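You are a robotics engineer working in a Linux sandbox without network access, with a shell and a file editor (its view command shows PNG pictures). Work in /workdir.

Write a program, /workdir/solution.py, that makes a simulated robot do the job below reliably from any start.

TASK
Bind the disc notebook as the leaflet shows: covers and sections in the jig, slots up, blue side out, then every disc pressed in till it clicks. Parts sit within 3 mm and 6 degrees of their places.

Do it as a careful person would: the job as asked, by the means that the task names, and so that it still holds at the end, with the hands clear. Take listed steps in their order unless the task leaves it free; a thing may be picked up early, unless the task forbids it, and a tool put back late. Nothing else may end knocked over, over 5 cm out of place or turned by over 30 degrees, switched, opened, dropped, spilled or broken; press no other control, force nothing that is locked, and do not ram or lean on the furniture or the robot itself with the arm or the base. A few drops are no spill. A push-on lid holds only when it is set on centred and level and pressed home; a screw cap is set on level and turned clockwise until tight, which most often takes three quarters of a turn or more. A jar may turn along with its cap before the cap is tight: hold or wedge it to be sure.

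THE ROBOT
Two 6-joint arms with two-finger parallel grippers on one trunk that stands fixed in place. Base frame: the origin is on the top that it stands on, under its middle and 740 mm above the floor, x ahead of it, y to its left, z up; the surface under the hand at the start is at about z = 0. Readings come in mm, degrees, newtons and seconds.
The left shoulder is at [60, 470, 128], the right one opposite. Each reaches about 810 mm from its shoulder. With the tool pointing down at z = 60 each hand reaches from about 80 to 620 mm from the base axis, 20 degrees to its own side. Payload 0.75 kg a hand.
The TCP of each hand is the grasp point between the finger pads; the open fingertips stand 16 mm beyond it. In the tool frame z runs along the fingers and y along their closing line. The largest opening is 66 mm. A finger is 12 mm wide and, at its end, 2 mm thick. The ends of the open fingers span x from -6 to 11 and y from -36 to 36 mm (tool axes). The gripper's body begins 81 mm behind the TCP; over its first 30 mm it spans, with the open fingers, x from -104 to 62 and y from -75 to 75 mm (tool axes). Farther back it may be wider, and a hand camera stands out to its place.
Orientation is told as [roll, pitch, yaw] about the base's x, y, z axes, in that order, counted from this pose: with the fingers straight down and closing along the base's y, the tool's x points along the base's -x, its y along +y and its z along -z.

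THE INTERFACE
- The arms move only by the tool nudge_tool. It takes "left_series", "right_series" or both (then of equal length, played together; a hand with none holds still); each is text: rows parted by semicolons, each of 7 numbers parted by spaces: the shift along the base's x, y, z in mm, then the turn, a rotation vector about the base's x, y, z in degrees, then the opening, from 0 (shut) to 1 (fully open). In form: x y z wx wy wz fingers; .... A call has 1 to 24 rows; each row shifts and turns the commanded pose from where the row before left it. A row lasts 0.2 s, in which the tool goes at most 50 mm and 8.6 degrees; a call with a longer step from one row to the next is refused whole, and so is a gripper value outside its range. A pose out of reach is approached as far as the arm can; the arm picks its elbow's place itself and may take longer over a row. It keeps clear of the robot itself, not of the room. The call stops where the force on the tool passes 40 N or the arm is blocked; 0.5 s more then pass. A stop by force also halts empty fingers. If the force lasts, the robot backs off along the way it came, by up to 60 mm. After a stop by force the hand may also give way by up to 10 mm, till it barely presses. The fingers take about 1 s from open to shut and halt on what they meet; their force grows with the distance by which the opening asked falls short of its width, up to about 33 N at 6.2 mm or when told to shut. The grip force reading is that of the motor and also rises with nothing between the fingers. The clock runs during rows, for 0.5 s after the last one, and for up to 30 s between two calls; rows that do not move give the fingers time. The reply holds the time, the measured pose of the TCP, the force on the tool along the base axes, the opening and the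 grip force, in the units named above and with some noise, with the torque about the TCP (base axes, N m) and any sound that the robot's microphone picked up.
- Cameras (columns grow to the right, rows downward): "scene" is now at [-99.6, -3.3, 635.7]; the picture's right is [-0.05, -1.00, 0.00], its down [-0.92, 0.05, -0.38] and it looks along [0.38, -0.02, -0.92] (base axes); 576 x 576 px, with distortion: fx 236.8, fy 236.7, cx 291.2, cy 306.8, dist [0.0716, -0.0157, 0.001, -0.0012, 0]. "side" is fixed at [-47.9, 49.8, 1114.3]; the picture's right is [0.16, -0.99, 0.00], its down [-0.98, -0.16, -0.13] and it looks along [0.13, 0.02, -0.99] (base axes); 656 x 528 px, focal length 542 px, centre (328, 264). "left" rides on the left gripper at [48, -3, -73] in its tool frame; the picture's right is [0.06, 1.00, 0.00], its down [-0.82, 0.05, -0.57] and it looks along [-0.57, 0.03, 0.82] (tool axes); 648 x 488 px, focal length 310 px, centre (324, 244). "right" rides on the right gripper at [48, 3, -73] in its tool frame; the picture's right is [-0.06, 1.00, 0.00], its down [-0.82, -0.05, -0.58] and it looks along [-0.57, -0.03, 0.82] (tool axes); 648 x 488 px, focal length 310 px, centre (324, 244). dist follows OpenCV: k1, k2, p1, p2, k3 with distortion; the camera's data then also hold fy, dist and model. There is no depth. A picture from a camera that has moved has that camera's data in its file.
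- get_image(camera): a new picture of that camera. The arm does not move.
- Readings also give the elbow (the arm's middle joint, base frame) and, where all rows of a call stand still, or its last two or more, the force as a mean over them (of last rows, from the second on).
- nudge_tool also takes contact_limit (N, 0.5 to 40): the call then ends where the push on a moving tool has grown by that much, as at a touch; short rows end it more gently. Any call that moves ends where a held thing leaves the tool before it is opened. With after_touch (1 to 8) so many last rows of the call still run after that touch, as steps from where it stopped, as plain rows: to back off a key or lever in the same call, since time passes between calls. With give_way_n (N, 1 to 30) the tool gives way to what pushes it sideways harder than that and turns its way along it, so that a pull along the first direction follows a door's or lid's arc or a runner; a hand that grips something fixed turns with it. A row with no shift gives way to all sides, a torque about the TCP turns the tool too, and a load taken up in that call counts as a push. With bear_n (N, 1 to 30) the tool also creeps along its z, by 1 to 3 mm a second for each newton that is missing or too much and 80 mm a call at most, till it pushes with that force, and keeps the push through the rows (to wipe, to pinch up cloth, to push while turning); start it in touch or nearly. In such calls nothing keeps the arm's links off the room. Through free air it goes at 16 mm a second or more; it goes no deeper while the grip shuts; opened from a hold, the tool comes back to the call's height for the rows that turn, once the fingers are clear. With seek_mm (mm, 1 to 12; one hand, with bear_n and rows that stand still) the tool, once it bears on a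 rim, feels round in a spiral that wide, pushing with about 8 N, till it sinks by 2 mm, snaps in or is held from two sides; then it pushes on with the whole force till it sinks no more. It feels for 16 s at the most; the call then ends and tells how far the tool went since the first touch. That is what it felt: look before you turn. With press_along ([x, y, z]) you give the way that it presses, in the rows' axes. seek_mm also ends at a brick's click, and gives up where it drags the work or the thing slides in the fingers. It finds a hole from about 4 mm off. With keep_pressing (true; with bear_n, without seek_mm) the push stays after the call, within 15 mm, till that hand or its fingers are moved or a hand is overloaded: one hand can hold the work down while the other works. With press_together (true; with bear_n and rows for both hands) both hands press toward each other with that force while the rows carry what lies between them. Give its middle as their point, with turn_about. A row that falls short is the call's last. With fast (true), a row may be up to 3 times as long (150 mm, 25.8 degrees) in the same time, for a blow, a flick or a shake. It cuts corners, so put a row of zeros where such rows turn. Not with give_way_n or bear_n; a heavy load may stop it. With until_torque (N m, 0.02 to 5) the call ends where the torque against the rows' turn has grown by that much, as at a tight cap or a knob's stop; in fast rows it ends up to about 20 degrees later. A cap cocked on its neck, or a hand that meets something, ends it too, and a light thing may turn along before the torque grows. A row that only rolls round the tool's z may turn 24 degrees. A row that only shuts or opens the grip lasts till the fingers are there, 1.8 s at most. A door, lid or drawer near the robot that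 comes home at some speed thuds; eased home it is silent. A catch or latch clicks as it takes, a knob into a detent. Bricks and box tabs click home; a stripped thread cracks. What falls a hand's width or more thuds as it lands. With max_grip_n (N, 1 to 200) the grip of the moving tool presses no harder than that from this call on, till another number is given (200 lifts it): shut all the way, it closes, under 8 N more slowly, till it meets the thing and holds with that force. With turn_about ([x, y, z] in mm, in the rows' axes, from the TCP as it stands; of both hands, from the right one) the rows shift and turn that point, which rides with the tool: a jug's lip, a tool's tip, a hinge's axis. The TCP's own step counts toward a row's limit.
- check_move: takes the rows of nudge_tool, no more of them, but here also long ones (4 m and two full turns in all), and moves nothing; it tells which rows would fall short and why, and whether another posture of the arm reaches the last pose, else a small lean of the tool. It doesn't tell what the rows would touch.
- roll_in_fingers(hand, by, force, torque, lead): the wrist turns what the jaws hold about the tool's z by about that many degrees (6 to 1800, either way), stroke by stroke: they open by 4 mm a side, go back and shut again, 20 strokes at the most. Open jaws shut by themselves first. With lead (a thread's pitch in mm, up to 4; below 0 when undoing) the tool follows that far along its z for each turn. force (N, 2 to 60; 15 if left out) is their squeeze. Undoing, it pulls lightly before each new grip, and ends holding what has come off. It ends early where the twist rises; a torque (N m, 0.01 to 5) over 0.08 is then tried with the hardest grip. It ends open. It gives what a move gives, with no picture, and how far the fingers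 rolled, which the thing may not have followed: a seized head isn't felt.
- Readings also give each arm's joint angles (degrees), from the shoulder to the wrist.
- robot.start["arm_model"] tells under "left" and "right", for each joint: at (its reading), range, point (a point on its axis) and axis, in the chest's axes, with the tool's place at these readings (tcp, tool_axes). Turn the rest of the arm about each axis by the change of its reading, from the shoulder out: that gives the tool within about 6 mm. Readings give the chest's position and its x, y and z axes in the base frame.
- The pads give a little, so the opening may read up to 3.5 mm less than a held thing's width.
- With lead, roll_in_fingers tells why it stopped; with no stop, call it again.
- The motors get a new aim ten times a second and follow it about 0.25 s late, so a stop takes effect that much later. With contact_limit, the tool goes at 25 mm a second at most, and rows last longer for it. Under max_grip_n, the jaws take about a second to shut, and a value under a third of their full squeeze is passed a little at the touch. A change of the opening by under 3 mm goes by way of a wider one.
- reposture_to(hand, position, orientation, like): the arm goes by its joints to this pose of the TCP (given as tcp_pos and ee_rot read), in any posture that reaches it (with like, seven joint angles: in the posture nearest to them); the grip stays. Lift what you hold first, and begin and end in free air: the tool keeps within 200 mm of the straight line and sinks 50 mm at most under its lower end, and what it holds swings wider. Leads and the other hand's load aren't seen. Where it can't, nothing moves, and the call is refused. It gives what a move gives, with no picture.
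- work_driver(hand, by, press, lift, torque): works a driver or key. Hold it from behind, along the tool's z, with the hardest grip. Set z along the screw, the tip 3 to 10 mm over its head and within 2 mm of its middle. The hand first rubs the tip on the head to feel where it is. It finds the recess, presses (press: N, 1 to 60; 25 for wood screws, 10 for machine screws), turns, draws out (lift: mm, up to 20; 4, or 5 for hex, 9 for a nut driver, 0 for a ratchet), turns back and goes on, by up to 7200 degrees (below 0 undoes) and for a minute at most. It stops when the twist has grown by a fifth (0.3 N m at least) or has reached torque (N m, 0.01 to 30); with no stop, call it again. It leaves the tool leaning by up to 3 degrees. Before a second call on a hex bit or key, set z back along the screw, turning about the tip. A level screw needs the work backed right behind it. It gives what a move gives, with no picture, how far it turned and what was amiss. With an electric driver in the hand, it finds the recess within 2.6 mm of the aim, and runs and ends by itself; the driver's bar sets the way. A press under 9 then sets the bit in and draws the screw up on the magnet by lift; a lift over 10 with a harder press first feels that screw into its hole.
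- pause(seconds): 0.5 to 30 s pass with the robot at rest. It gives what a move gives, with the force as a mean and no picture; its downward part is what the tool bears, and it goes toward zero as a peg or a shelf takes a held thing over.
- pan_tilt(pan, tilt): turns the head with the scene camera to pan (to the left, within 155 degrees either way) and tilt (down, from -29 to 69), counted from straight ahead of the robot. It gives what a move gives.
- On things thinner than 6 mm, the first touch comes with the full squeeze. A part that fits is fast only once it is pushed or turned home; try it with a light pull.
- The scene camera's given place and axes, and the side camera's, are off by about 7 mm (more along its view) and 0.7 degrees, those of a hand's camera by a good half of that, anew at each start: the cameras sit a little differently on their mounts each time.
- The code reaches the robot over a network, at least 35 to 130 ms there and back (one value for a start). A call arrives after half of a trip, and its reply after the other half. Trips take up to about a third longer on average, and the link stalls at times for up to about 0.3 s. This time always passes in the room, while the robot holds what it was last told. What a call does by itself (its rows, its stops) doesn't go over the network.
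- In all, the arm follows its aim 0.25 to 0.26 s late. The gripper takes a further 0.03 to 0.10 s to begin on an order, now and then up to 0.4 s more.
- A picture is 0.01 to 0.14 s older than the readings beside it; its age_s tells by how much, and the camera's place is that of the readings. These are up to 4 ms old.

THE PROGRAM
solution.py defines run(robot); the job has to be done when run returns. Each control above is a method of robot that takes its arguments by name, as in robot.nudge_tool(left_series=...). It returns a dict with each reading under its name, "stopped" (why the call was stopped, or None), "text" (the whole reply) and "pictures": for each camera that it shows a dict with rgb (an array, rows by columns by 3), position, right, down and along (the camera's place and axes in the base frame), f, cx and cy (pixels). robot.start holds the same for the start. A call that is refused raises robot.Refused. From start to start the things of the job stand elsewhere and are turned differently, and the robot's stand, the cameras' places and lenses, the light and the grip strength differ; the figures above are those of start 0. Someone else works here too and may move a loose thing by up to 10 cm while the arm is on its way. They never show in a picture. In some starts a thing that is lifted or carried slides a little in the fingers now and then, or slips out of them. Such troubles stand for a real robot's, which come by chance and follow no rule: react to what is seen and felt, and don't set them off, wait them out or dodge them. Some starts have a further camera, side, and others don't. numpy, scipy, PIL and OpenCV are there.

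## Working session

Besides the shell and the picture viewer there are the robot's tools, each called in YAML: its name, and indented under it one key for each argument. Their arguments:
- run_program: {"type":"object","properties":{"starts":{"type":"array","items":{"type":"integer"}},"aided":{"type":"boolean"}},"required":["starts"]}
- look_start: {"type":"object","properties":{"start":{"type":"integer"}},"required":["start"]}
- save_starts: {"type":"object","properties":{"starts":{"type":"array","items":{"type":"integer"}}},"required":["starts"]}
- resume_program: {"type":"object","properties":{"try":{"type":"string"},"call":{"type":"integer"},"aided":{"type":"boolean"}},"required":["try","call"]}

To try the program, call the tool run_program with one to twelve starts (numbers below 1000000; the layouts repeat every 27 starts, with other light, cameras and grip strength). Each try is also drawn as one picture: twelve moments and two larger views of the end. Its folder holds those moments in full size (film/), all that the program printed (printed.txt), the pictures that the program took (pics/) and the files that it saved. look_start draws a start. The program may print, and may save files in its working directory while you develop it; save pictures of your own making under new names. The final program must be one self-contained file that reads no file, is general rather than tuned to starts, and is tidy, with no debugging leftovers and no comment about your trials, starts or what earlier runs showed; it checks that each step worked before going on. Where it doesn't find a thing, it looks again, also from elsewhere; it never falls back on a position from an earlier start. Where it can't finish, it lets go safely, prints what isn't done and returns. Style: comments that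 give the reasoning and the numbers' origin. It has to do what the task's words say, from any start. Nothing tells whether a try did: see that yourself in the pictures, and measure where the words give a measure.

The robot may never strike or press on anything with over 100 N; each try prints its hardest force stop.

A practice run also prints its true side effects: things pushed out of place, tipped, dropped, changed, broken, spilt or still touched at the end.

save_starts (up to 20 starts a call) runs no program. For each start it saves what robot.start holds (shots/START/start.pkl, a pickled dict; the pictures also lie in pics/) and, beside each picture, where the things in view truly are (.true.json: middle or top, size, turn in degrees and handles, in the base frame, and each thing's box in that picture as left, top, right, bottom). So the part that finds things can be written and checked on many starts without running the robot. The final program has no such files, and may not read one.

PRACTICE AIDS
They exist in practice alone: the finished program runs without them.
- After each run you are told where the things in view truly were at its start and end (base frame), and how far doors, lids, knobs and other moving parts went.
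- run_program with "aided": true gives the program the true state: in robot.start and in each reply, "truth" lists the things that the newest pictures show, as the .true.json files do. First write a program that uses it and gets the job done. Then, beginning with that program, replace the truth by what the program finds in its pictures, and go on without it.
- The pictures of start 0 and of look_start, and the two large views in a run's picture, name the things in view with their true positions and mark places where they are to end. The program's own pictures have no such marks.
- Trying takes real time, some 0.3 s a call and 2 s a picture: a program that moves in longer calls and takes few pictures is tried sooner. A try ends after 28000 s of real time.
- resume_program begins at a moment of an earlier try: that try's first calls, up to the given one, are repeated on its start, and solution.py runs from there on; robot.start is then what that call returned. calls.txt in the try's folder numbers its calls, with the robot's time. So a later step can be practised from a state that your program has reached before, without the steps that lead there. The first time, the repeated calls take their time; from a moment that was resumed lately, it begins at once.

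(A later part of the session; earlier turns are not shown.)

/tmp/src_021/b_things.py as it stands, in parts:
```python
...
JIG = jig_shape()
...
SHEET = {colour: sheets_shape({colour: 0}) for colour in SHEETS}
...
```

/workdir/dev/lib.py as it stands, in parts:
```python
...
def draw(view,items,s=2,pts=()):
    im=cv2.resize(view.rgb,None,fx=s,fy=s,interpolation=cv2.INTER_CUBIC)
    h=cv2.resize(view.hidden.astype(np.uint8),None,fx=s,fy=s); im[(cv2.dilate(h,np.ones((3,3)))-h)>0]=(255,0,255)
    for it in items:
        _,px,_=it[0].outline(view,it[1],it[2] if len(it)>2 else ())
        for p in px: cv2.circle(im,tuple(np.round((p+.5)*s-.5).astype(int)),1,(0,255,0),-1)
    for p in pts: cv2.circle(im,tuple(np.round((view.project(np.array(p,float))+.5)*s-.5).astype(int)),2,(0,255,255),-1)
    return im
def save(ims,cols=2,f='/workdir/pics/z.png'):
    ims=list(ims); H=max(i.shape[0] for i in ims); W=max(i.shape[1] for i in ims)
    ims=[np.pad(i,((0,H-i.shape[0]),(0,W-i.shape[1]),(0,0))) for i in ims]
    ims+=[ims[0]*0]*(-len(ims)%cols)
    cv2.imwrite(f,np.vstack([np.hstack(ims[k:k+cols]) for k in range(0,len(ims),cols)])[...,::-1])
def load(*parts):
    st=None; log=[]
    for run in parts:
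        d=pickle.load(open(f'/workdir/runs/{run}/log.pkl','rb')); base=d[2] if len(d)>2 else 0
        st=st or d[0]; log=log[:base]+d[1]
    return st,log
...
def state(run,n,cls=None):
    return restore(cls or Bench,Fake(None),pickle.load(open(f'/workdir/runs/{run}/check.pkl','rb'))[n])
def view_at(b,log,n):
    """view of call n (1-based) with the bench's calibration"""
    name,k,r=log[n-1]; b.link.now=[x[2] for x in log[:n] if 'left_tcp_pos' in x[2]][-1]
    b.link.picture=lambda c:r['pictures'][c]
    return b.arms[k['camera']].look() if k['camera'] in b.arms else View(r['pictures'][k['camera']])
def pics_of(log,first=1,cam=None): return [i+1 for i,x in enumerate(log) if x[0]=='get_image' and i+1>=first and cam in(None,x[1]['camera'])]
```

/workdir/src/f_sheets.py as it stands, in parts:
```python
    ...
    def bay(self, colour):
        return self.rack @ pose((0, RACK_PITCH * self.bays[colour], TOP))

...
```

```bash
cd /workdir && cat src/g_discs.py src/z_run.py; cat dev/lib.py dev/ed.py dev/mk.sh dev/m1.py dev/sum.py dev/final.py
```

```text
    # ----------------------------------------------------------------- discs

    def pocket(self, number):
        """A disc's pose in the stand, turned so that its y points away from the robot."""
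        T = self.stand @ pose(POCKETS[number])
        return T if T[0, 1] > 0 else T @ upright(0, 0, 0, 180)

    def sight_disc(self, number):
        """Look at a disc in the stand from both sides. Returns its pose, or None if it is not there."""
        arm, views = self.disc_arm, []
        for side in (25, -25):
            arm.move(self.pocket(number) @ tool_pose((side, 22, 100), (0, 1)))
            views.append(arm.look())
        for shift in (12, 40):
            # A single disc says too little about the stand's turn.
            stand, red = find_stand(views, self.pockets, (self.stand, shift, 12 if len(self.pockets) > 1 else 0))
            note('stand', shift, stand[:2, 3], yaw_of(stand), red)
            if red > 0.88:
                break
        if red < 0.6:
            return None
        self.stand = stand
        fit = best_track([view.redness() for view in views], DISC, [self.pocket(number)], (5, 5, 0.7, 0.01, 4, 3),
                         (2, 2, 0.3, 0, 2, 1), 0.85, others=self.around_disc(number), tries=10)
        match = colour_at(views, 'red', carry(fit.T, DISC_CROWN))
        note('disc', number, gap(self.pocket(number), fit.T), fit.share, match)
        return upright(*fit.T[:3, 3], yaw_of(fit.T)) if fit.share > 0.35 and match > 0.4 else None

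    def around_disc(self, number):
        return placed(self.stand, [STAND_BODY]) + [solid for other in self.pockets if other != number
                                                   for solid in placed(self.pocket(other), DISC.solids)]

    def seek_stand(self):
        """Find the stand again, from the head, after someone has moved it."""
        self.park(self.disc_arm)
        for view in self.head_views():
            stand, fit = find_stand([view], self.pockets, (self.stand, 120, 42))
            note('seek stand', stand[:2, 3], yaw_of(stand), fit)
            if fit > 0.6:
                self.stand = stand
                break
        self.disc_arm.move(tool_pose((*self.stand[:2, 3], TRAVEL), (1, 0)), step=45)

    def room(self, places):
        """How far things stand from the axis of the disc arm's base."""
        return np.linalg.norm(places[..., :2] - self.disc_arm.points[0, :2], axis=-1)

    def grip_for(self, disc):
        """The most upright grip on a disc in the stand that keeps the hand off the arm's base, or None.

        Leaning about the disc's axis is free; sideways, its pocket lets it tip by about 20 degrees.
        """
        arm = self.disc_arm
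        away = unit((disc[:3, 3] - arm.points[0]) * (1, 1, 0))
        along, across, _ = away @ disc[:3, :3]
        pivot = pose((0, 0, STAND[2] - 3 - DISC_HEIGHT))
        for angle in (0, 7, 12, 16, 20):
            grip = disc @ pivot @ pose(R=turn((0, angle * np.sign(along), 0))) @ inverse(pivot)
            grip = grip @ disc_grip(np.clip(-3 * angle * across, -30, 30))
            if arm.clears(shifted(grip, 4 * (-away - (0, 0, 1)))):
                note('grip angle', angle, self.room(disc[:3, 3]))
                return grip
        return None

    def hover_over_disc(self, number):
        """Bring the open fingers just above a disc in the stand. Returns the pose in which to grip it."""
        arm = self.disc_arm
        for _ in range(5):
            arm.opening = FULL_OPENING
            disc = self.sight_disc(number)
            if disc is None:
                self.seek_stand()
                continue
            grip = self.grip_for(disc)
            if grip is None:
                raise Unfinished("a disc stands too near the arm's base")
            # This passes between the neighbours, 40 mm to either side, and a tipped hand still clears the disc.
            arm.opening = 24 + 24 * abs(grip[2, 1])
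            arm.move(raised(grip, 55))
            arm.settle(raised(grip, 28), 1.0)
            view = arm.look()
            fit = track([view.redness()], DISC, disc, (1.5, 1.5, 1, 0.01, 2, 2), others=self.around_disc(number))
            note('last look', gap(disc, fit.T), fit.share, colour_at([view], 'red', carry(fit.T, DISC_CROWN)))
            if fit.share > 0.3 and colour_at([view], 'red', carry(fit.T, DISC_CROWN)) > 0.4:
                return grip
            arm.move(raised(grip, 80))
        raise Unfinished('a disc was not found')

    def slide_needed(self):
        """The shift of the stand that gives the hand room at every disc left, short of the jig."""
        discs = carry(self.stand, POCKETS[self.pockets])
        if len(discs) == 0:
            return -self.slid * max(0.0, 1 - 25 / max(np.linalg.norm(self.slid), 1))
        if self.room(discs).min() > ROOMY - 10:
            return np.zeros(3)
        shifts = lattice(np.arange(-30, 91, 3), np.arange(-90, 91, 3), [0])
        rim = carry(self.stand, np.r_[lattice(np.linspace(-1, 1, 15), (-1, 1), [0]),
                                      lattice((-1, 1), np.linspace(-1, 1, 11), [0])] * STAND)
        off_jig = (np.abs(carry(inverse(self.jig), rim + shifts[:, None])[..., :2]) - PLATE[:2]).max(2).min(1)
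        lack = np.maximum(ROOMY - self.room(discs + shifts[:, None]).min(1), 0)
        return shifts[np.argmin(np.linalg.norm(shifts, axis=1) + 2.5 * lack + 10 * np.maximum(6 - off_jig, 0))]

    def take_disc(self):
        """Lift a disc out of the stand; while still in its pocket, it is a handle to slide the stand by."""
        arm = self.disc_arm
        for _ in range(3):
            # From the far end, which leaves room to tip the hand; the farthest stays to slide the stand back.
            order = sorted(self.pockets, key=lambda number: -self.room(self.pocket(number)[:3, 3]))
            number = order[min(1, len(order) - 1)]
            grip = self.hover_over_disc(number)
            if arm.lower(grip, step=8) and arm.take(DISC_THICKNESS):
                note('taken', gap(grip, arm.pose()), arm.held_width)
                self.pockets.remove(number)
                self.last_pocket = number
                slide = self.slide_needed()
                if np.linalg.norm(slide) > 4:
                    grip, self.stand, self.slid = shifted(grip, slide), shifted(self.stand, slide), self.slid + slide
                    arm.push(grip, step=5)
                    note('slid', slide, gap(grip, arm.pose()), arm.reading('contact_force'))
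                self.source, out = (grip, 45), grip @ pose((0, 0, -14))
                arm.move(out, raised(out, 20), raised(out, SEAT + 34 - DISC_HEIGHT), step=20)
                return
            note('missed', arm.reading('opening'))
            arm.grip(24)
            arm.move(raised(grip, 80))
        raise Unfinished('a disc could not be gripped')

    def seat(self, notch):
        """A disc's pose at the bottom of a notch, with its y pointing away from the robot."""
        return self.jig @ upright(self.pack[0] + notch, self.pack[1], SEAT, 0 if self.outward > 0 else 180)

    def press_disc(self, notch):
        """Carry the held disc along the pack to a notch and press it in until it clicks."""
        arm = self.disc_arm
        # The far notches are in reach only with the wrist drawn back toward the robot.
        grip = disc_grip(next((lean for lean in range(0, 25, 4)
                               if arm.reaches(raised(self.seat(notch), 24) @ disc_grip(lean))), 25))
        # High enough for a disc that has slid down in the fingers to clear the pack.
        arm.move(raised(self.seat(-140), 48) @ grip, raised(self.seat(notch), 36) @ grip, step=25)
        clicks = self.link.clicks
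        # A notch takes a disc from about 2 mm off, so further tries go round in steps of that size.
        for offset in ((0, 0), (0, 0), (2, 0), (-2, 0), (0, 2.5), (0, -2.5), (3.5, 0), (-3.5, 0)):
            view, tool = arm.look(), arm.pose()
            centre = held_disc(view, tool, inverse(grip)[:3, 3])
            if centre is not None:
                grip = pose(-grip[:3, :3] @ centre, grip[:3, :3])
            discs = [self.seat(other) for other in self.bound] + [tool @ inverse(grip)]
            pack, fit = find_pack(view, self.jig, self.front, self.pack, discs)
            note('held', centre, 'pack', pack, fit)
            if fit > 0.3:
                self.pack = pack
            goal = self.seat(notch) @ pose((*offset, 0)) @ grip
            arm.settle(raised(goal, 18), 0.5)
            note('over', (inverse(self.jig)[:3, :3] @ gap(goal, arm.pose())[:3]))
            for depth in (7, 16):       # about 5 and 14 N
                arm.push(raised(goal, -depth), step=3)
                note('press', inverse(self.jig)[:3, :3] @ gap(goal, arm.pose())[:3], arm.reading('contact_force'))
                if self.link.clicks > clicks:
                    self.bound.append(notch)
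                    arm.push(raised(goal, -2), step=5)
                    arm.grip(16)
                    arm.move(raised(arm.planned(), 30), step=8)
                    arm.move(self.at_jig((-140, 0, SEAT + 50), (0, self.outward)), step=35)
                    return
                if gap(goal, arm.pose())[2] > 6:
                    break               # it stands beside the notch, and more force would only shift it in the fingers
            arm.move(raised(goal, 28), step=6)
        raise Unfinished('a disc did not click in')

    def place_disc(self, notch):
        """Bring a disc from the stand into a notch, starting afresh if the hand is stopped or loses it."""
        arm = self.disc_arm
        for _ in range(4):
            try:
                if not arm.held_width:
                    self.take_disc()
                self.press_disc(notch)
            except Blocked:
                note('blocked')
                self.rise(arm)
            except Slipped:
                note('slipped')
                self.rise(arm)
                if notch not in self.bound:
                    self.pockets.append(self.last_pocket)
                    arm.opening = FULL_OPENING
                    if self.sight_disc(self.last_pocket) is None:
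                        self.pockets.pop()
            if notch in self.bound or not (self.pockets or arm.held_width):
                return
        raise Unfinished('a disc could not be brought into its notch')

    def bind_discs(self):
        # From the rack's end, as on the leaflet; no disc then has to pass over another.
        self.disc_arm.move(raised(self.disc_arm.planned(), 70))
        for notch in NOTCHES[::-1]:
            if self.pockets and notch not in self.bound:
                self.place_disc(notch)
                checkpoint(self, f'disc {len(self.bound)}')

    def check_discs(self):
        """Look from two sides that every disc that clicked is still in its notch."""
        views = []
        self.disc_arm.opening = FULL_OPENING
        for along in (-40, 40):
            self.disc_arm.move(self.at_jig((along, 0, 200), (0, self.outward)))
            views.append(self.disc_arm.look())
        note('check', np.array([colour_at(views, 'red', carry(self.seat(notch), DISC_CROWN)) for notch in NOTCHES]))
        self.bound = [notch for notch in self.bound if colour_at(views, 'red', carry(self.seat(notch), DISC_CROWN)) > 0.4]
        if len(self.bound) < len(NOTCHES):
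            raise Unfinished('a disc is missing')

    # ------------------------------------------------------------- the whole

    def bind(self):
        start = self.link.now['pictures']
        self.survey()
        self.calibrate(self.sheet_arm, 1, start[self.sheet_side])
        self.calibrate(self.disc_arm, -1, start[self.disc_side])
        checkpoint(self, 'calibrated')
        self.stack_sheets()
        self.bind_discs()
        self.check_discs()

    def put_back(self, arm):
        """Set the held part down where it was taken."""
        grip, lift = self.source
        self.rise(arm)
        arm.move(raised(grip, arm.planned()[2, 3] - grip[2, 3]), step=25)
        arm.settle(raised(grip, lift), 1.0)
        arm.lower(grip)

    def withdraw(self):
        """Leave both hands empty and clear of the work."""
        for arm in self.arms.values():
            if arm.held_width:
                with contextlib.suppress(Unfinished, self.link.robot.Refused):
                    self.put_back(arm)
            with contextlib.suppress(Unfinished, self.link.robot.Refused):
                if arm.opening == 0:
                    arm.grip(arm.reading('opening') + 10)
                self.park(arm)


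def run(robot):
    bench = Bench(robot)
    try:
        bench.bind()
    except (Unfinished, robot.Refused) as trouble:
        print(f'Not done: {trouble}. Sheets not in the jig: {", ".join(bench.in_rack()) or "none"}; '
              f'discs not pressed in: {len(NOTCHES) - len(bench.bound)}.')
    else:
        print('The notebook is bound: five sheets in order, blue side out, and seven discs clicked in.')
    finally:
        bench.withdraw()
import sys,pickle,json,time,os,glob
exec(''.join(open(f).read() for f in sorted(glob.glob('/workdir/src/[a-y]_*.py'))))
np.set_printoptions(precision=2,suppress=True,linewidth=190,floatmode='fixed')
def truth(i):
    t={}
    for c in ['scene','side','left','right']:
        f=f'/workdir/shots/{i}/pics/000_{c}.true.json'
        if os.path.exists(f):
            for th in json.load(open(f))['things']: t[(th['name'],tuple(th['centre']))]=th
    return list(t.values())
class Fake:
    def __init__(s,st): s.start=st
def draw(view,items,s=2,pts=()):
    im=cv2.resize(view.rgb,None,fx=s,fy=s,interpolation=cv2.INTER_CUBIC)
    h=cv2.resize(view.hidden.astype(np.uint8),None,fx=s,fy=s); im[(cv2.dilate(h,np.ones((3,3)))-h)>0]=(255,0,255)
    for it in items:
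        _,px,_=it[0].outline(view,it[1],it[2] if len(it)>2 else ())
        for p in px: cv2.circle(im,tuple(np.round((p+.5)*s-.5).astype(int)),1,(0,255,0),-1)
    for p in pts: cv2.circle(im,tuple(np.round((view.project(np.array(p,float))+.5)*s-.5).astype(int)),2,(0,255,255),-1)
    return im
def save(ims,cols=2,f='/workdir/pics/z.png'):
    ims=list(ims); H=max(i.shape[0] for i in ims); W=max(i.shape[1] for i in ims)
    ims=[np.pad(i,((0,H-i.shape[0]),(0,W-i.shape[1]),(0,0))) for i in ims]
    ims+=[ims[0]*0]*(-len(ims)%cols)
    cv2.imwrite(f,np.vstack([np.hstack(ims[k:k+cols]) for k in range(0,len(ims),cols)])[...,::-1])
def load(*parts):
    st=None; log=[]
    for run in parts:
        d=pickle.load(open(f'/workdir/runs/{run}/log.pkl','rb')); base=d[2] if len(d)>2 else 0
        st=st or d[0]; log=log[:base]+d[1]
    return st,log
exec(open('/workdir/dev/wrap.py').read())
def state(run,n,cls=None):
    return restore(cls or Bench,Fake(None),pickle.load(open(f'/workdir/runs/{run}/check.pkl','rb'))[n])
def view_at(b,log,n):
    """view of call n (1-based) with the bench's calibration"""
    name,k,r=log[n-1]; b.link.now=[x[2] for x in log[:n] if 'left_tcp_pos' in x[2]][-1]
    b.link.picture=lambda c:r['pictures'][c]
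    return b.arms[k['camera']].look() if k['camera'] in b.arms else View(r['pictures'][k['camera']])
def pics_of(log,first=1,cam=None): return [i+1 for i,x in enumerate(log) if x[0]=='get_image' and i+1>=first and cam in(None,x[1]['camera'])]
def sub(f,a,b,n=1):
    f='/workdir/src/'+f if '/' not in f else f
    s=open(f).read(); assert s.count(a)>=1,(f,a); open(f,'w').write(s.replace(a,b) if n==0 else s.replace(a,b,n))
def between(f,a,b,new):
    f='/workdir/src/'+f if '/' not in f else f
    s=open(f).read(); i=s.index(a); j=s.index(b,i) if b else len(s); open(f,'w').write(s[:i]+new+s[j:])
#!/bin/bash
# usage: mk.sh main.py  -> development build in solution.py
cd /workdir; (cat src/[a-y]_*.py; sed 's/^def run(/def final_run(/' src/z_run.py; cat dev/wrap.py $1) > solution.py; python3 -m py_compile solution.py
def main(robot):
    final_run(robot)
import re,sys,glob
for d in sorted(glob.glob(f'/workdir/runs/{sys.argv[1]}_*'),key=lambda d:int(d.split('start')[1])):
    t=open(d+'/notes.txt').read()
    n=lambda p: len(re.findall(p,t))
    v=lambda p,k: [float(re.findall(r'-?\d+\.\d+',l)[k]) for l in t.split('\n') if re.search(p,l)]
    ih=v('in hand',2); 
    print(d.split('/')[-1],'over',n(r'\] over'),'press',n(r'\] press'),'snap',n('heard: snap'),'heldup',n('held up'),'missed',n('missed'),'felt',v(r'\] felt',0),'seek',n(r'\] seek'),'None',n('held None'),'seated',n('seated'),'pack',n(r'\] pack'),'STOP',n('STOP'),'REF',n('REFUSED'),'reach',n('out of reach'),
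      'slide',round(min(ih or [0])),'heldz',round(max(v(r'held \[',2) or [0])),'tilt',max([int(x) for x in re.findall(r'grip angle (\d+)',t)] or [0]),set(re.findall(r'heard: (?!snap)(.*)',t)) or '')
"""Build the final solution.py: the sources without their development lines."""
import glob,re,ast,py_compile
text=''.join(open(f).read() for f in sorted(glob.glob('/workdir/src/[a-z]_*.py')))
drop=set()
for node in ast.walk(ast.parse(text)):
    if isinstance(node,ast.Expr) and isinstance(node.value,ast.Call) and getattr(node.value.func,'id','') in('note','tr','checkpoint'):
        drop|=set(range(node.lineno,node.end_lineno+1))
text=''.join(l for k,l in enumerate(text.splitlines(True),1) if k not in drop)
open('/workdir/solution.py','w').write(text); py_compile.compile('/workdir/solution.py',doraise=True)
print(len(text.splitlines()),'lines; longest',max(map(len,text.splitlines())))
```

```bash
cd /workdir && cat dev/wrap.py; ls runs | tail -30; ls runs/025_start2014; grep -n "last look\|\] disc \|stand" runs/025_start2014/notes.txt | tail -40
```

```text
# ---- development wrapper
import pickle, os, time, traceback, sys
np.set_printoptions(precision=2,suppress=True,linewidth=200,floatmode='fixed')
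LOG=[]; WALL=[time.time()]; BASE=[0]; CHECK={}
def note(*a):
    print(f'[{BASE[0]+len(LOG)}]',*[round(float(x),2) if isinstance(x,(float,np.floating)) else x for x in a])
class Logged:
    def __init__(s,robot): s._r=robot; s.start=robot.start; s.Refused=robot.Refused
    def __getattr__(s,name):
        def call(**k):
            try: r=getattr(s._r,name)(**k)
            except s.Refused as e:
                LOG.append((name,k,{'refused':str(e)})); note('REFUSED',name,e); raise
            LOG.append((name,k,r)); WALL.append(time.time())
            if r.get('stopped'): note('STOP',r['stopped'])
            for line in r.get('text','').split('\n'):
                if line.strip() and not line.startswith(('time_s','left','right','chest','head','taken','every row','stops so far','stopped in')): note('TEXT',line[:300])
            return r
        return call
def _plain(o): return pickle.dumps({k:v for k,v in vars(o).items() if k not in('link','arms')})
def checkpoint(b,name=''):
    n=BASE[0]+len(LOG); note('CHECKPOINT',name,'wall',int(time.time()-WALL[0]),'sim',b.link.now['time_s'])
    CHECK[n]=(_plain(b),{s:_plain(a) for s,a in b.arms.items()},{k:v for k,v in b.link.now.items() if k!='pictures'})
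def restore(cls,robot,state):
    b=cls.__new__(cls); b.link=Link(robot); b.link.now=state[2]; vars(b).update(pickle.loads(state[0])); b.arms={}
    for s,d in state[1].items():
        a=b.arms[s]=Arm.__new__(Arm); a.link=b.link; vars(a).update(pickle.loads(d))
    return b
def resumed(cls,robot,run,n):
    BASE[0]=n
    return restore(cls,robot,pickle.load(open(f'/workdir/runs/{run}/check.pkl','rb'))[n])
def run(robot):
    r=Logged(robot)
    try: main(r)
    except Exception: traceback.print_exc(file=sys.stdout,limit=-4); traceback.print_exc(file=_out)
    finally:
        pickle.dump((robot.start,LOG,BASE[0]),open('log.pkl','wb')); pickle.dump(CHECK,open('check.pkl','wb'))
def tr(b,name,near=None):
    for t in [x for x in LOG if 'truth' in x[2]][-1:] and [x for x in LOG if 'truth' in x[2]][-1][2]['truth']:
        if name in t['name'] and (near is None or t['centre'][2]>near and np.linalg.norm(t['centre'][:2]-b.jig[:2,3])<100): note('   truth',t['name'],t['centre'],t['yaw'],t['tilt'],t['foot_top_z'])
import builtins
_out=open('notes.txt','w') if __name__!='__main__' else sys.stdout
def note(*a):
    print(f'[{BASE[0]+len(LOG)}]',*[round(float(x),2) if isinstance(x,(float,np.floating)) else x for x in a],file=_out,flush=True)
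    if a[0] in ('STOP','REFUSED'): print(f'[{BASE[0]+len(LOG)}]',*a)
022_start48
022_start50
022_start51
022_start52
022_start53
023_start1001
023_start1002
023_start1003
023_start1004
023_start1005
023_start1006
023_start1007
023_start1008
023_start1009
023_start1010
023_start1011
023_start1012
024_start1005
025_start2013
025_start2014
025_start2015
025_start2016
025_start2017
025_start2018
025_start2019
025_start2020
025_start2021
025_start2022
025_start2023
025_start2024
calls.txt
check.pkl
film
film.png
log.pkl
notes.txt
pics
printed.txt
solution.py
91:[314] disc 1 [ 1.36 -1.99  1.05 -1.00  0.48  0.38] 0.79 0.76
93:[319] last look [-0.52 -0.30 -0.18  0.70 -0.33 -0.41] 0.7 0.75
100:[340] stand 12 [ 198.00 -285.60] -114.4 0.94
101:[340] disc 5 [ 1.33 -2.41 -0.35 -3.68  1.65 -0.93] 0.55 0.87
103:[345] last look [ 0.30 -0.64 -0.03  0.76 -0.36 -0.62] 0.68 0.43
110:[366] stand 12 [ 199.40 -286.60] -115.8 0.91
111:[366] disc 2 [ 1.94 -2.03  0.02 -1.75  0.84  1.36] 0.73 0.93
113:[370] last look [-0.97 -0.05 -0.12  2.00 -0.91 -0.87] 0.74 0.46
120:[389] stand 12 [ 197.00 -286.80] -114.4 0.85
121:[389] stand 40 [ 197.00 -286.80] -114.4 0.85
122:[389] disc 6 [ 0.58 -2.07 -0.17 -1.57  0.81 -2.79] 0.64 0.63
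124:[395] last look [-0.28 -0.68  0.02  0.58 -0.30  1.40] 0.7 0.35
125:[400] stand 12 [ 198.80 -287.20] -115.9 0.92
126:[400] disc 6 [-0.17 -1.00 -0.05 -2.36  1.15  1.15] 0.58 0.84
128:[406] last look [ 0.14 -0.81  0.07 -0.82  0.38 -0.45] 0.57 0.35
129:[411] stand 12 [ 190.80 -286.20] -110.7 0.88
130:[411] stand 40 [ 190.80 -286.20] -110.7 0.88
131:[411] disc 6 [ 3.26 -3.97 -0.78 -4.05  1.48 -4.89] 0.61 0.69
133:[416] last look [-0.26 -0.22 -0.19 -0.38  0.18  0.20] 0.68 0.12
134:[421] stand 12 [ 196.80 -286.60] -116.7 0.96
135:[421] disc 6 [ 2.41 -1.73 -0.52 -2.44  1.22  0.33] 0.51 0.96
137:[426] last look [-0.45 -0.42 -0.08 -1.43  0.71  1.29] 0.62 0.3
138:[431] stand 12 [ 201.00 -287.60] -117.3 0.93
139:[431] disc 6 [-1.44 -0.19 -0.46 -0.39  0.19  1.19] 0.62 0.85
141:[437] last look [ 0.33 -1.05 -0.07 -0.19  0.09  1.02] 0.57 0.43
148:[458] stand 12 [ 200.40 -288.20] -112.9 0.97
149:[458] disc 3 [-1.51 -0.13 -0.89 -2.71  1.15 -1.88] 0.73 0.88
151:[463] last look [-0.60 -0.66 -0.08  0.87 -0.40 -0.80] 0.84 0.27
152:[468] stand 12 [ 200.40 -289.60] -114.6 0.94
153:[468] disc 3 [-0.32 -0.34 -0.69 -2.48  1.14 -0.39] 0.58 0.74
155:[473] last look [-0.93 -0.09  0.02  1.75 -0.81 -0.71] 0.77 0.33
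156:[478] stand 12 [ 200.60 -289.60] -114.6 0.95
157:[478] disc 3 [-0.35 -0.35  0.48 -1.36  0.63 -0.21] 0.72 0.7
159:[483] last look [-1.37 -0.18 -0.31  1.05 -0.49 -0.37] 0.72 0.25
160:[488] stand 12 [ 199.80 -289.60] -114.8 0.98
161:[488] disc 3 [ 0.23 -0.42  1.40 -0.78  0.37  0.07] 0.65 0.81
163:[493] last look [-1.27 -0.04 -0.43  0.88 -0.41 -1.09] 0.82 0.27
164:[498] stand 12 [ 200.60 -289.20] -113.9 0.94
165:[498] disc 3 [-1.11  0.06 -0.39 -2.54  1.12 -0.50] 0.72 0.72
167:[503] last look [-0.91 -0.23 -0.01  1.16 -0.53 -1.06] 0.82 0.23
```

```bash
cd /workdir && grep -v "nudge" runs/025_start2020/notes.txt | tail -32; echo; grep -v "nudge" runs/025_start2017/notes.txt | sed -n 20,110p
```

```text
[136] rack [ 80.07 252.89 111.51] 78.06 0.68
[136] white [ 0.01  0.16 -0.01  0.32  0.09 -0.03] 0.91 1.0
[140] last look [ 0.57 -0.12  0.45 -0.06  0.19  0.50] 0.69 0.89
[144] taken [ 0.87  0.90 -0.97  0.58  0.12  0.28] 5.3
[147] in hand [ 1.04  0.20 -0.44  0.12  0.62  0.58] 0.96
[153] in hand [-1.70  1.79  0.44  0.32  0.06  0.22] 0.92
[161] lowered [ 0.59  0.10  0.45 -0.03  0.11 -0.01] [-0.1, -1.3, 1.6] 38.47
[170] pinch 13.6 [-0.17  0.44 -1.63  0.16  0.00  0.03]
[173] seated -8.63 109.84 0.83 True
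[173] CHECKPOINT white wall 301 sim 305.6
[177] rack [ 81.87 253.53 110.64] 77.89 0.82
[177] pink [-0.15  0.01  0.07 -0.07 -0.25  0.03] 0.92 1.0
[181] last look [ 0.56 -0.12  0.38 -0.11 -0.15  0.60] 0.73 0.83
[185] taken [-0.50 -0.11 -0.58  0.09 -0.01 -0.21] 5.3
[189] in hand [ 1.32  0.17 -2.51 -0.12 -0.17  0.69] 0.99
[194] in hand [-1.93  1.47  0.47  0.29 -0.00  0.22] 0.98
[198] lowered [ 0.15 -0.33  0.06  0.04 -0.19  0.09] [0.0, -1.1, 3.1] 36.01
[206] pinch 19.5 [ 0.12  1.79 -2.73  0.46  0.29  0.04]
[209] seated 1.62 114.74 0.79 True
[209] CHECKPOINT pink wall 356 sim 371.9
[213] rack [ 79.84 253.14 111.96] 77.98 0.88
[213] blue [ 0.01 -0.02 -0.02  0.37  0.09 -0.01] 0.9 0.58
[217] last look [-0.78  0.17  0.05 -0.27 -1.51  0.25] 0.7 0.0
[222] rack [ 79.82 253.09 111.70] 78.0 0.89
[222] blue [-0.01 -0.07 -0.08  0.67 -0.07 -0.09] 0.84 0.7
[227] last look [-0.81  0.18 -0.27 -0.45 -2.05  0.20] 0.78 0.0
[232] rack [ 80.05 253.26 111.88] 77.9 0.85
[232] blue [-0.01 -0.03 -0.02  0.50  0.03 -0.05] 0.87 0.59
[236] last look [-0.85  0.18 -0.21 -0.43 -1.95  0.26] 0.67 0.0
[241] rack [ 79.91 253.25 112.04] 77.97 0.87
[241] blue [-0.00 -0.02 -0.00  0.36  0.01 -0.02] 0.88 0.65
[247] last look [-0.53  0.12 -0.06 -0.09 -0.51  0.78] 0.61 0.05

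[47] CHECKPOINT calibrated wall 95 sim 73.4
[51] rack [145.16 232.76 111.31] 116.36 0.64
[51] black [ 0.36  2.51  0.08 -1.47 -0.19 -0.08] 0.72 0.97
[51] front 1.0 1.0
[53] post [-0.43  0.18 -0.65  0.10  0.46  0.10] 0.73
[57] rack [145.26 232.71 112.06] 116.36 0.48
[57] black [ 0.72  2.41  0.30 -1.84 -0.06 -0.09] 0.71 0.96
[60] last look [ 0.79  0.39  0.20  0.78 -1.65 -0.23] 0.68 0.95
[64] taken [ 1.78  1.59 -1.36  0.16  0.05  0.22] 1.4
[67] in hand [-0.07  0.39 -0.26  0.06 -0.14  1.65] 0.82
[72] in hand [-0.99 -0.08 -0.16  0.06  0.14  0.22] 0.82
[82] lowered [ 0.89  0.23  1.23 -0.06 -0.12  0.06] [0.0, -0.6, 2.5] 15.22
[85] seated -7.85 109.71 0.9 True
[85] CHECKPOINT black wall 169 sim 141.2
[89] rack [145.12 232.86 111.26] 116.4 0.67
[89] yellow [ 0.23  0.15  0.28  0.07 -0.07 -0.06] 0.79 1.0
[94] last look [ 0.44  0.21  0.64  0.05 -0.32  0.22] 0.79 0.98
[98] taken [ 0.77  0.87 -0.30 -0.07  0.24  0.19] 5.0
[101] in hand [ 0.50  0.01 -1.35  0.16  0.12  0.51] 0.96
[108] in hand [-2.21  1.63 -0.00  0.18 -0.27  0.35] 0.89
[111] lowered [ 1.77  0.17  0.39 -0.34 -0.22 -0.01] [-0.3, -1.8, 2.5] 37.07
[124] pinch 7.6 [-0.49  1.35 -2.94  0.08  0.10  0.01]
[127] seated -5.32 110.27 0.82 True
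[127] CHECKPOINT yellow wall 238 sim 225.3
[131] rack [143.94 232.84 111.46] 116.41 0.66
[131] white [-0.09  0.10  0.04  0.29 -0.14 -0.09] 0.83 1.0
[135] last look [ 0.36  0.18  0.21 -0.04 -0.02  0.41] 0.71 1.0
[139] taken [-0.88  0.28 -1.02  0.16  0.03 -0.36] 5.0
[143] in hand [ 0.37  0.13 -0.21 -0.04  0.17  0.67] 0.92
[148] in hand [-2.00  1.49 -0.05  0.20 -0.03  0.32] 0.97
[152] lowered [ 0.54 -0.60 -0.27  0.07 -0.37  0.03] [0.7, -2.9, 1.6] 37.46
[165] pinch 13.3 [-2.60 -1.09 -2.14  0.09  0.29 -0.46]
[168] seated -7.51 110.78 0.8 True
[168] CHECKPOINT white wall 305 sim 305.9
[172] rack [145.98 232.26 113.52] 116.35 0.83
[172] pink [ 0.07 -0.02  0.06 -0.03 -0.16 -0.00] 0.88 1.0
[178] last look [ 0.84  0.41  0.90  0.08 -0.22  0.13] 0.96 0.83
[182] taken [ 0.47  0.47 -0.88  0.15  0.02  0.23] 5.0
[185] in hand [ 1.07  0.01 -0.57  0.02  0.14  0.58] 0.99
[191] in hand [-1.69  1.30 -0.23 -0.02 -0.17  0.33] 0.96
[195] lowered [ 0.69 -0.19  2.40 -0.15 -0.17 -0.03] [-0.7, -1.5, 2.7] 39.61
[208] pinch 19.4 [-1.73 -0.99 -0.67 -0.02 -0.11 -0.22]
[211] seated 3.03 111.86 0.82 True
[211] CHECKPOINT pink wall 373 sim 392.0
[215] rack [129.11 268.98 112.37] 116.38 0.63
[215] blue [ 8.67  0.00  0.24  0.82  0.00 -0.02] 0.67 0.82
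[219] last look [ 0.43  0.22  0.11  0.72 -1.49  0.23] 0.83 0.91
[223] taken [-0.86 -0.68 -1.11  0.18  0.23 -0.27] 1.4
[227] in hand [ 3.96 -0.68 -0.70  0.51  0.81 -3.38] 0.66
[234] in hand [ 4.87 -0.38  0.34 -0.18 -0.68 -0.17] 0.46
[241] lowered [ 2.91 -0.74  9.28 -0.78 -0.12  0.26] [-0.2, 2.5, 8.9] 46.62
[254] pinch 21.6 [ 0.54 -0.57 -2.84  0.19  0.08 -0.19]
[257] seated -0.28 113.46 0.44 False
[268] pinch 21.6 [ 0.26  0.13 -2.45  0.19 -0.12  0.08]
[271] seated 0.61 108.63 0.46 False
[282] pinch 21.6 [ 0.37 -0.37 -1.27 -0.02 -0.20 -0.08]
[285] seated 0.65 112.24 0.47 False
[296] pinch 21.6 [ 0.23  1.43 -0.94  0.29 -0.02 -0.25]
[299] seated 1.16 112.42 0.47 False
[310] pinch 21.6 [ 0.23  1.23 -0.15  0.19 -0.01 -0.25]
[313] seated 0.25 112.24 0.51 True
[313] CHECKPOINT blue wall 555 sim 610.9
[315] pack 0.6 0.92
[317] CHECKPOINT centred wall 561 sim 619.6
[322] stand 12 [  57.60 -277.20] -111.3 0.88
[322] stand 40 [  62.20 -279.80] -111.8 0.94
[322] disc 1 [-0.33 -0.78  1.63 -1.93  0.77  0.54] 0.67 0.85
[323] grip angle 0 222.2
[327] last look [-0.35 -0.39  0.04 -2.01  0.78 -0.95] 0.72 0.93
[330] taken [-0.69 -2.12 -1.09 -0.74 -0.33  0.25] 4.0
[331] slid [ 0.00 27.00  0.00] [ 0.01 -1.50 -0.85 -0.51 -0.09  0.04] [-0.9, -7.3, -0.1]
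[333] STOP stopped in row 19 (right hand): the force on the tool passed its limit at 51 N (the readings are from after the stop); the commanded pose is now the measured one
[333] blocked
[336] STOP stopped in row 14 (right hand): the force on the tool passed its limit at 45 N (the readings are from after the stop); the commanded pose is now the measured one
[336] blocked
[339] STOP stopped in row 14 (right hand): the force on the tool passed its limit at 45 N (the readings are from after the stop); the commanded pose is now the measured one
[339] blocked
[343] held [13.10  0.00 23.80] pack [ 0.00 -1.40] 1.02
[347] blocked
```

```bash
cd /workdir && cat > dev/v1.py <<'E'
exec(open('/workdir/dev/lib.py').read())
run='025_start2017'
st,log=load(run); b=state(run,211)
print([n for n in pics_of(log,211) if n<240])
ims=[]
for n in [n for n in pics_of(log,211) if n<240][:4]:
    v=view_at(b,log,n)
    ims.append(draw(v,[(SHEET['blue'],b.bay('blue'))],1))
save(ims)
E
python3 dev/v1.py; cat runs/025_start2017/printed.txt | tail -30
```

```text
[211, 213, 215, 219, 227, 234]
[333] STOP stopped in row 19 (right hand): the force on the tool passed its limit at 51 N (the readings are from after the stop); the commanded pose is now the measured one
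[336] STOP stopped in row 14 (right hand): the force on the tool passed its limit at 45 N (the readings are from after the stop); the commanded pose is now the measured one
[339] STOP stopped in row 14 (right hand): the force on the tool passed its limit at 45 N (the readings are from after the stop); the commanded pose is now the measured one
Not done: a disc could not be brought into its notch. Sheets not in the jig: none; discs not pressed in: 7.
```

View /workdir/pics/z.png

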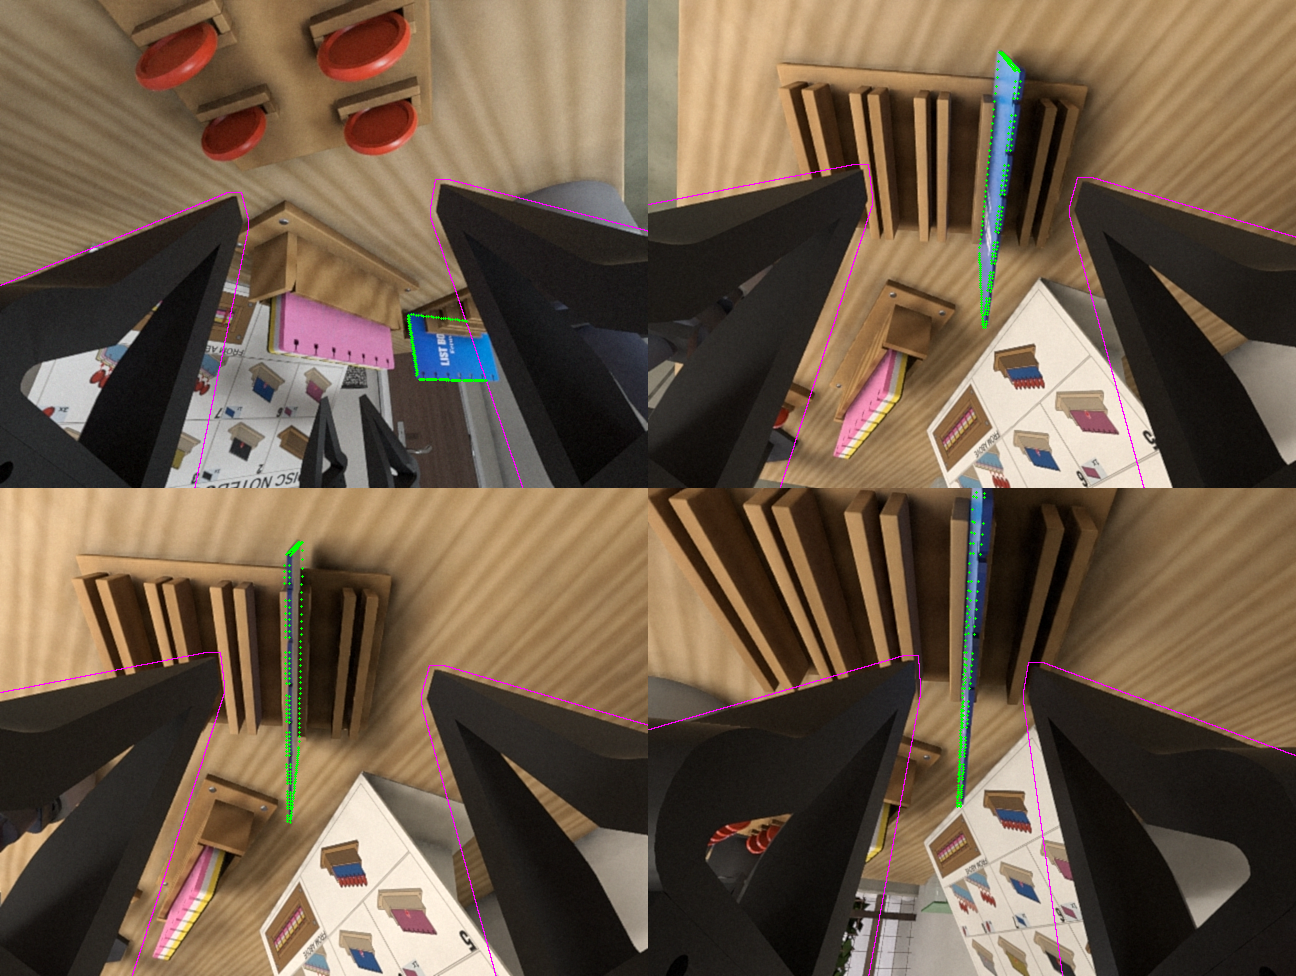

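```bash
cd /workdir && grep -v "nudge" runs/025_start2023/notes.txt | sed -n 18,40p; grep CHECK runs/025_start2023/notes.txt runs/025_start2020/notes.txt runs/025_start2014/notes.txt; cat > dev/v1.py <<'E'
exec(open('/workdir/dev/lib.py').read())
ims=[]
run='025_start2023'
st,log=load(run); ck=pickle.load(open(f'/workdir/runs/{run}/check.pkl','rb')); b=state(run,min(ck))
for n in (54,70):
    v=view_at(b,log,n); ims.append(draw(v,[(JIG,b.jig)],1))
run='025_start2020'
st,log=load(run); b=state(run,209)
v=view_at(b,log,217); ims.append(draw(v,[],1))
run='025_start2014'
st,log=load(run); ck=pickle.load(open(f'/workdir/runs/{run}/check.pkl','rb')); b=state(run,max(ck))
v=view_at(b,log,416); ims.append(draw(v,[],1))
save(ims)
E
python3 dev/v1.py
```

```text
[47] sight 0.85
[47] jig [152.04  -0.44] 89.83 [0.37 0.37 0.45 0.29 0.58 0.23 0.47 0.42 0.43 0.60 0.31 0.31 0.81 0.44 0.53] [ 0.22 -0.24  0.42 -0.19  0.31  0.46] [ 0.01 -0.29 -0.05 -0.17  0.19  0.03]
[48] CHECKPOINT calibrated wall 83 sim 67.9
[52] rack [ 87.56 266.15 111.67] 70.74 0.62
[52] black [ 0.16  2.59 -0.02 -1.35  0.18 -0.02] 0.87 0.86
[52] front 1.0 1.0
[54] post [-0.40 -6.52  2.17 -1.09 -2.84 -0.91] 0.68
[58] rack [ 87.49 265.79 111.45] 70.75 0.56
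[58] black [ 0.28  2.87  0.00 -1.40  0.01  0.09] 0.79 0.81
[63] last look [ 0.42 -0.14  0.24 -0.32 -0.85 -0.27] 0.78 0.55
[67] taken [ 0.56  0.12 -1.18  0.19 -0.03 -0.09] 1.7
[70] in hand [-25.36   0.54  -2.12   1.90  -0.99   2.07] 0.81
[75] in hand [14.66 -0.94 -3.09  2.71  0.07 -0.45] 0.78
[81] lowered [ 0.91 -5.91 17.02 -2.15 -0.02  0.49] [-0.8, -0.7, 16.1] 31.57
[84] seated 8.8 120.37 0.36 False
[93] pinch 1.9 [-2.29  0.40 -1.84  0.29  0.44 -0.33]
[96] seated -4.26 138.68 0.4 False
[107] pinch 1.9 [-0.78 -0.19 -1.96  0.18  0.16 -0.33]
[110] seated 0.39 120.91 0.41 False
[119] pinch 1.9 [-2.00  2.01 -2.52  0.49  0.43 -0.23]
[122] seated -0.07 114.56 0.45 False
[128] pinch 1.9 [-1.29  0.70 -1.56  0.09  0.35 -0.10]
[131] seated -1.61 113.58 0.42 False
runs/025_start2023/notes.txt:[48] CHECKPOINT calibrated wall 83 sim 67.9
runs/025_start2020/notes.txt:[48] CHECKPOINT calibrated wall 91 sim 69.1
runs/025_start2020/notes.txt:[88] CHECKPOINT black wall 163 sim 138.8
runs/025_start2020/notes.txt:[132] CHECKPOINT yellow wall 232 sim 226.4
runs/025_start2020/notes.txt:[173] CHECKPOINT white wall 301 sim 305.6
runs/025_start2020/notes.txt:[209] CHECKPOINT pink wall 356 sim 371.9
runs/025_start2014/notes.txt:[48] CHECKPOINT calibrated wall 90 sim 66.8
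runs/025_start2014/notes.txt:[91] CHECKPOINT black wall 169 sim 142.1
runs/025_start2014/notes.txt:[134] CHECKPOINT yellow wall 239 sim 224.4
runs/025_start2014/notes.txt:[180] CHECKPOINT white wall 314 sim 312.6
runs/025_start2014/notes.txt:[226] CHECKPOINT pink wall 389 sim 402.4
runs/025_start2014/notes.txt:[278] CHECKPOINT blue wall 469 sim 497.4
runs/025_start2014/notes.txt:[282] CHECKPOINT centred wall 475 sim 505.6
runs/025_start2014/notes.txt:[310] CHECKPOINT disc 1 wall 518 sim 559.6
runs/025_start2014/notes.txt:[336] CHECKPOINT disc 2 wall 557 sim 607.2
runs/025_start2014/notes.txt:[362] CHECKPOINT disc 3 wall 604 sim 655.1
runs/025_start2014/notes.txt:[385] CHECKPOINT disc 4 wall 644 sim 694.8
runs/025_start2014/notes.txt:[454] CHECKPOINT disc 5 wall 741 sim 794.6
```

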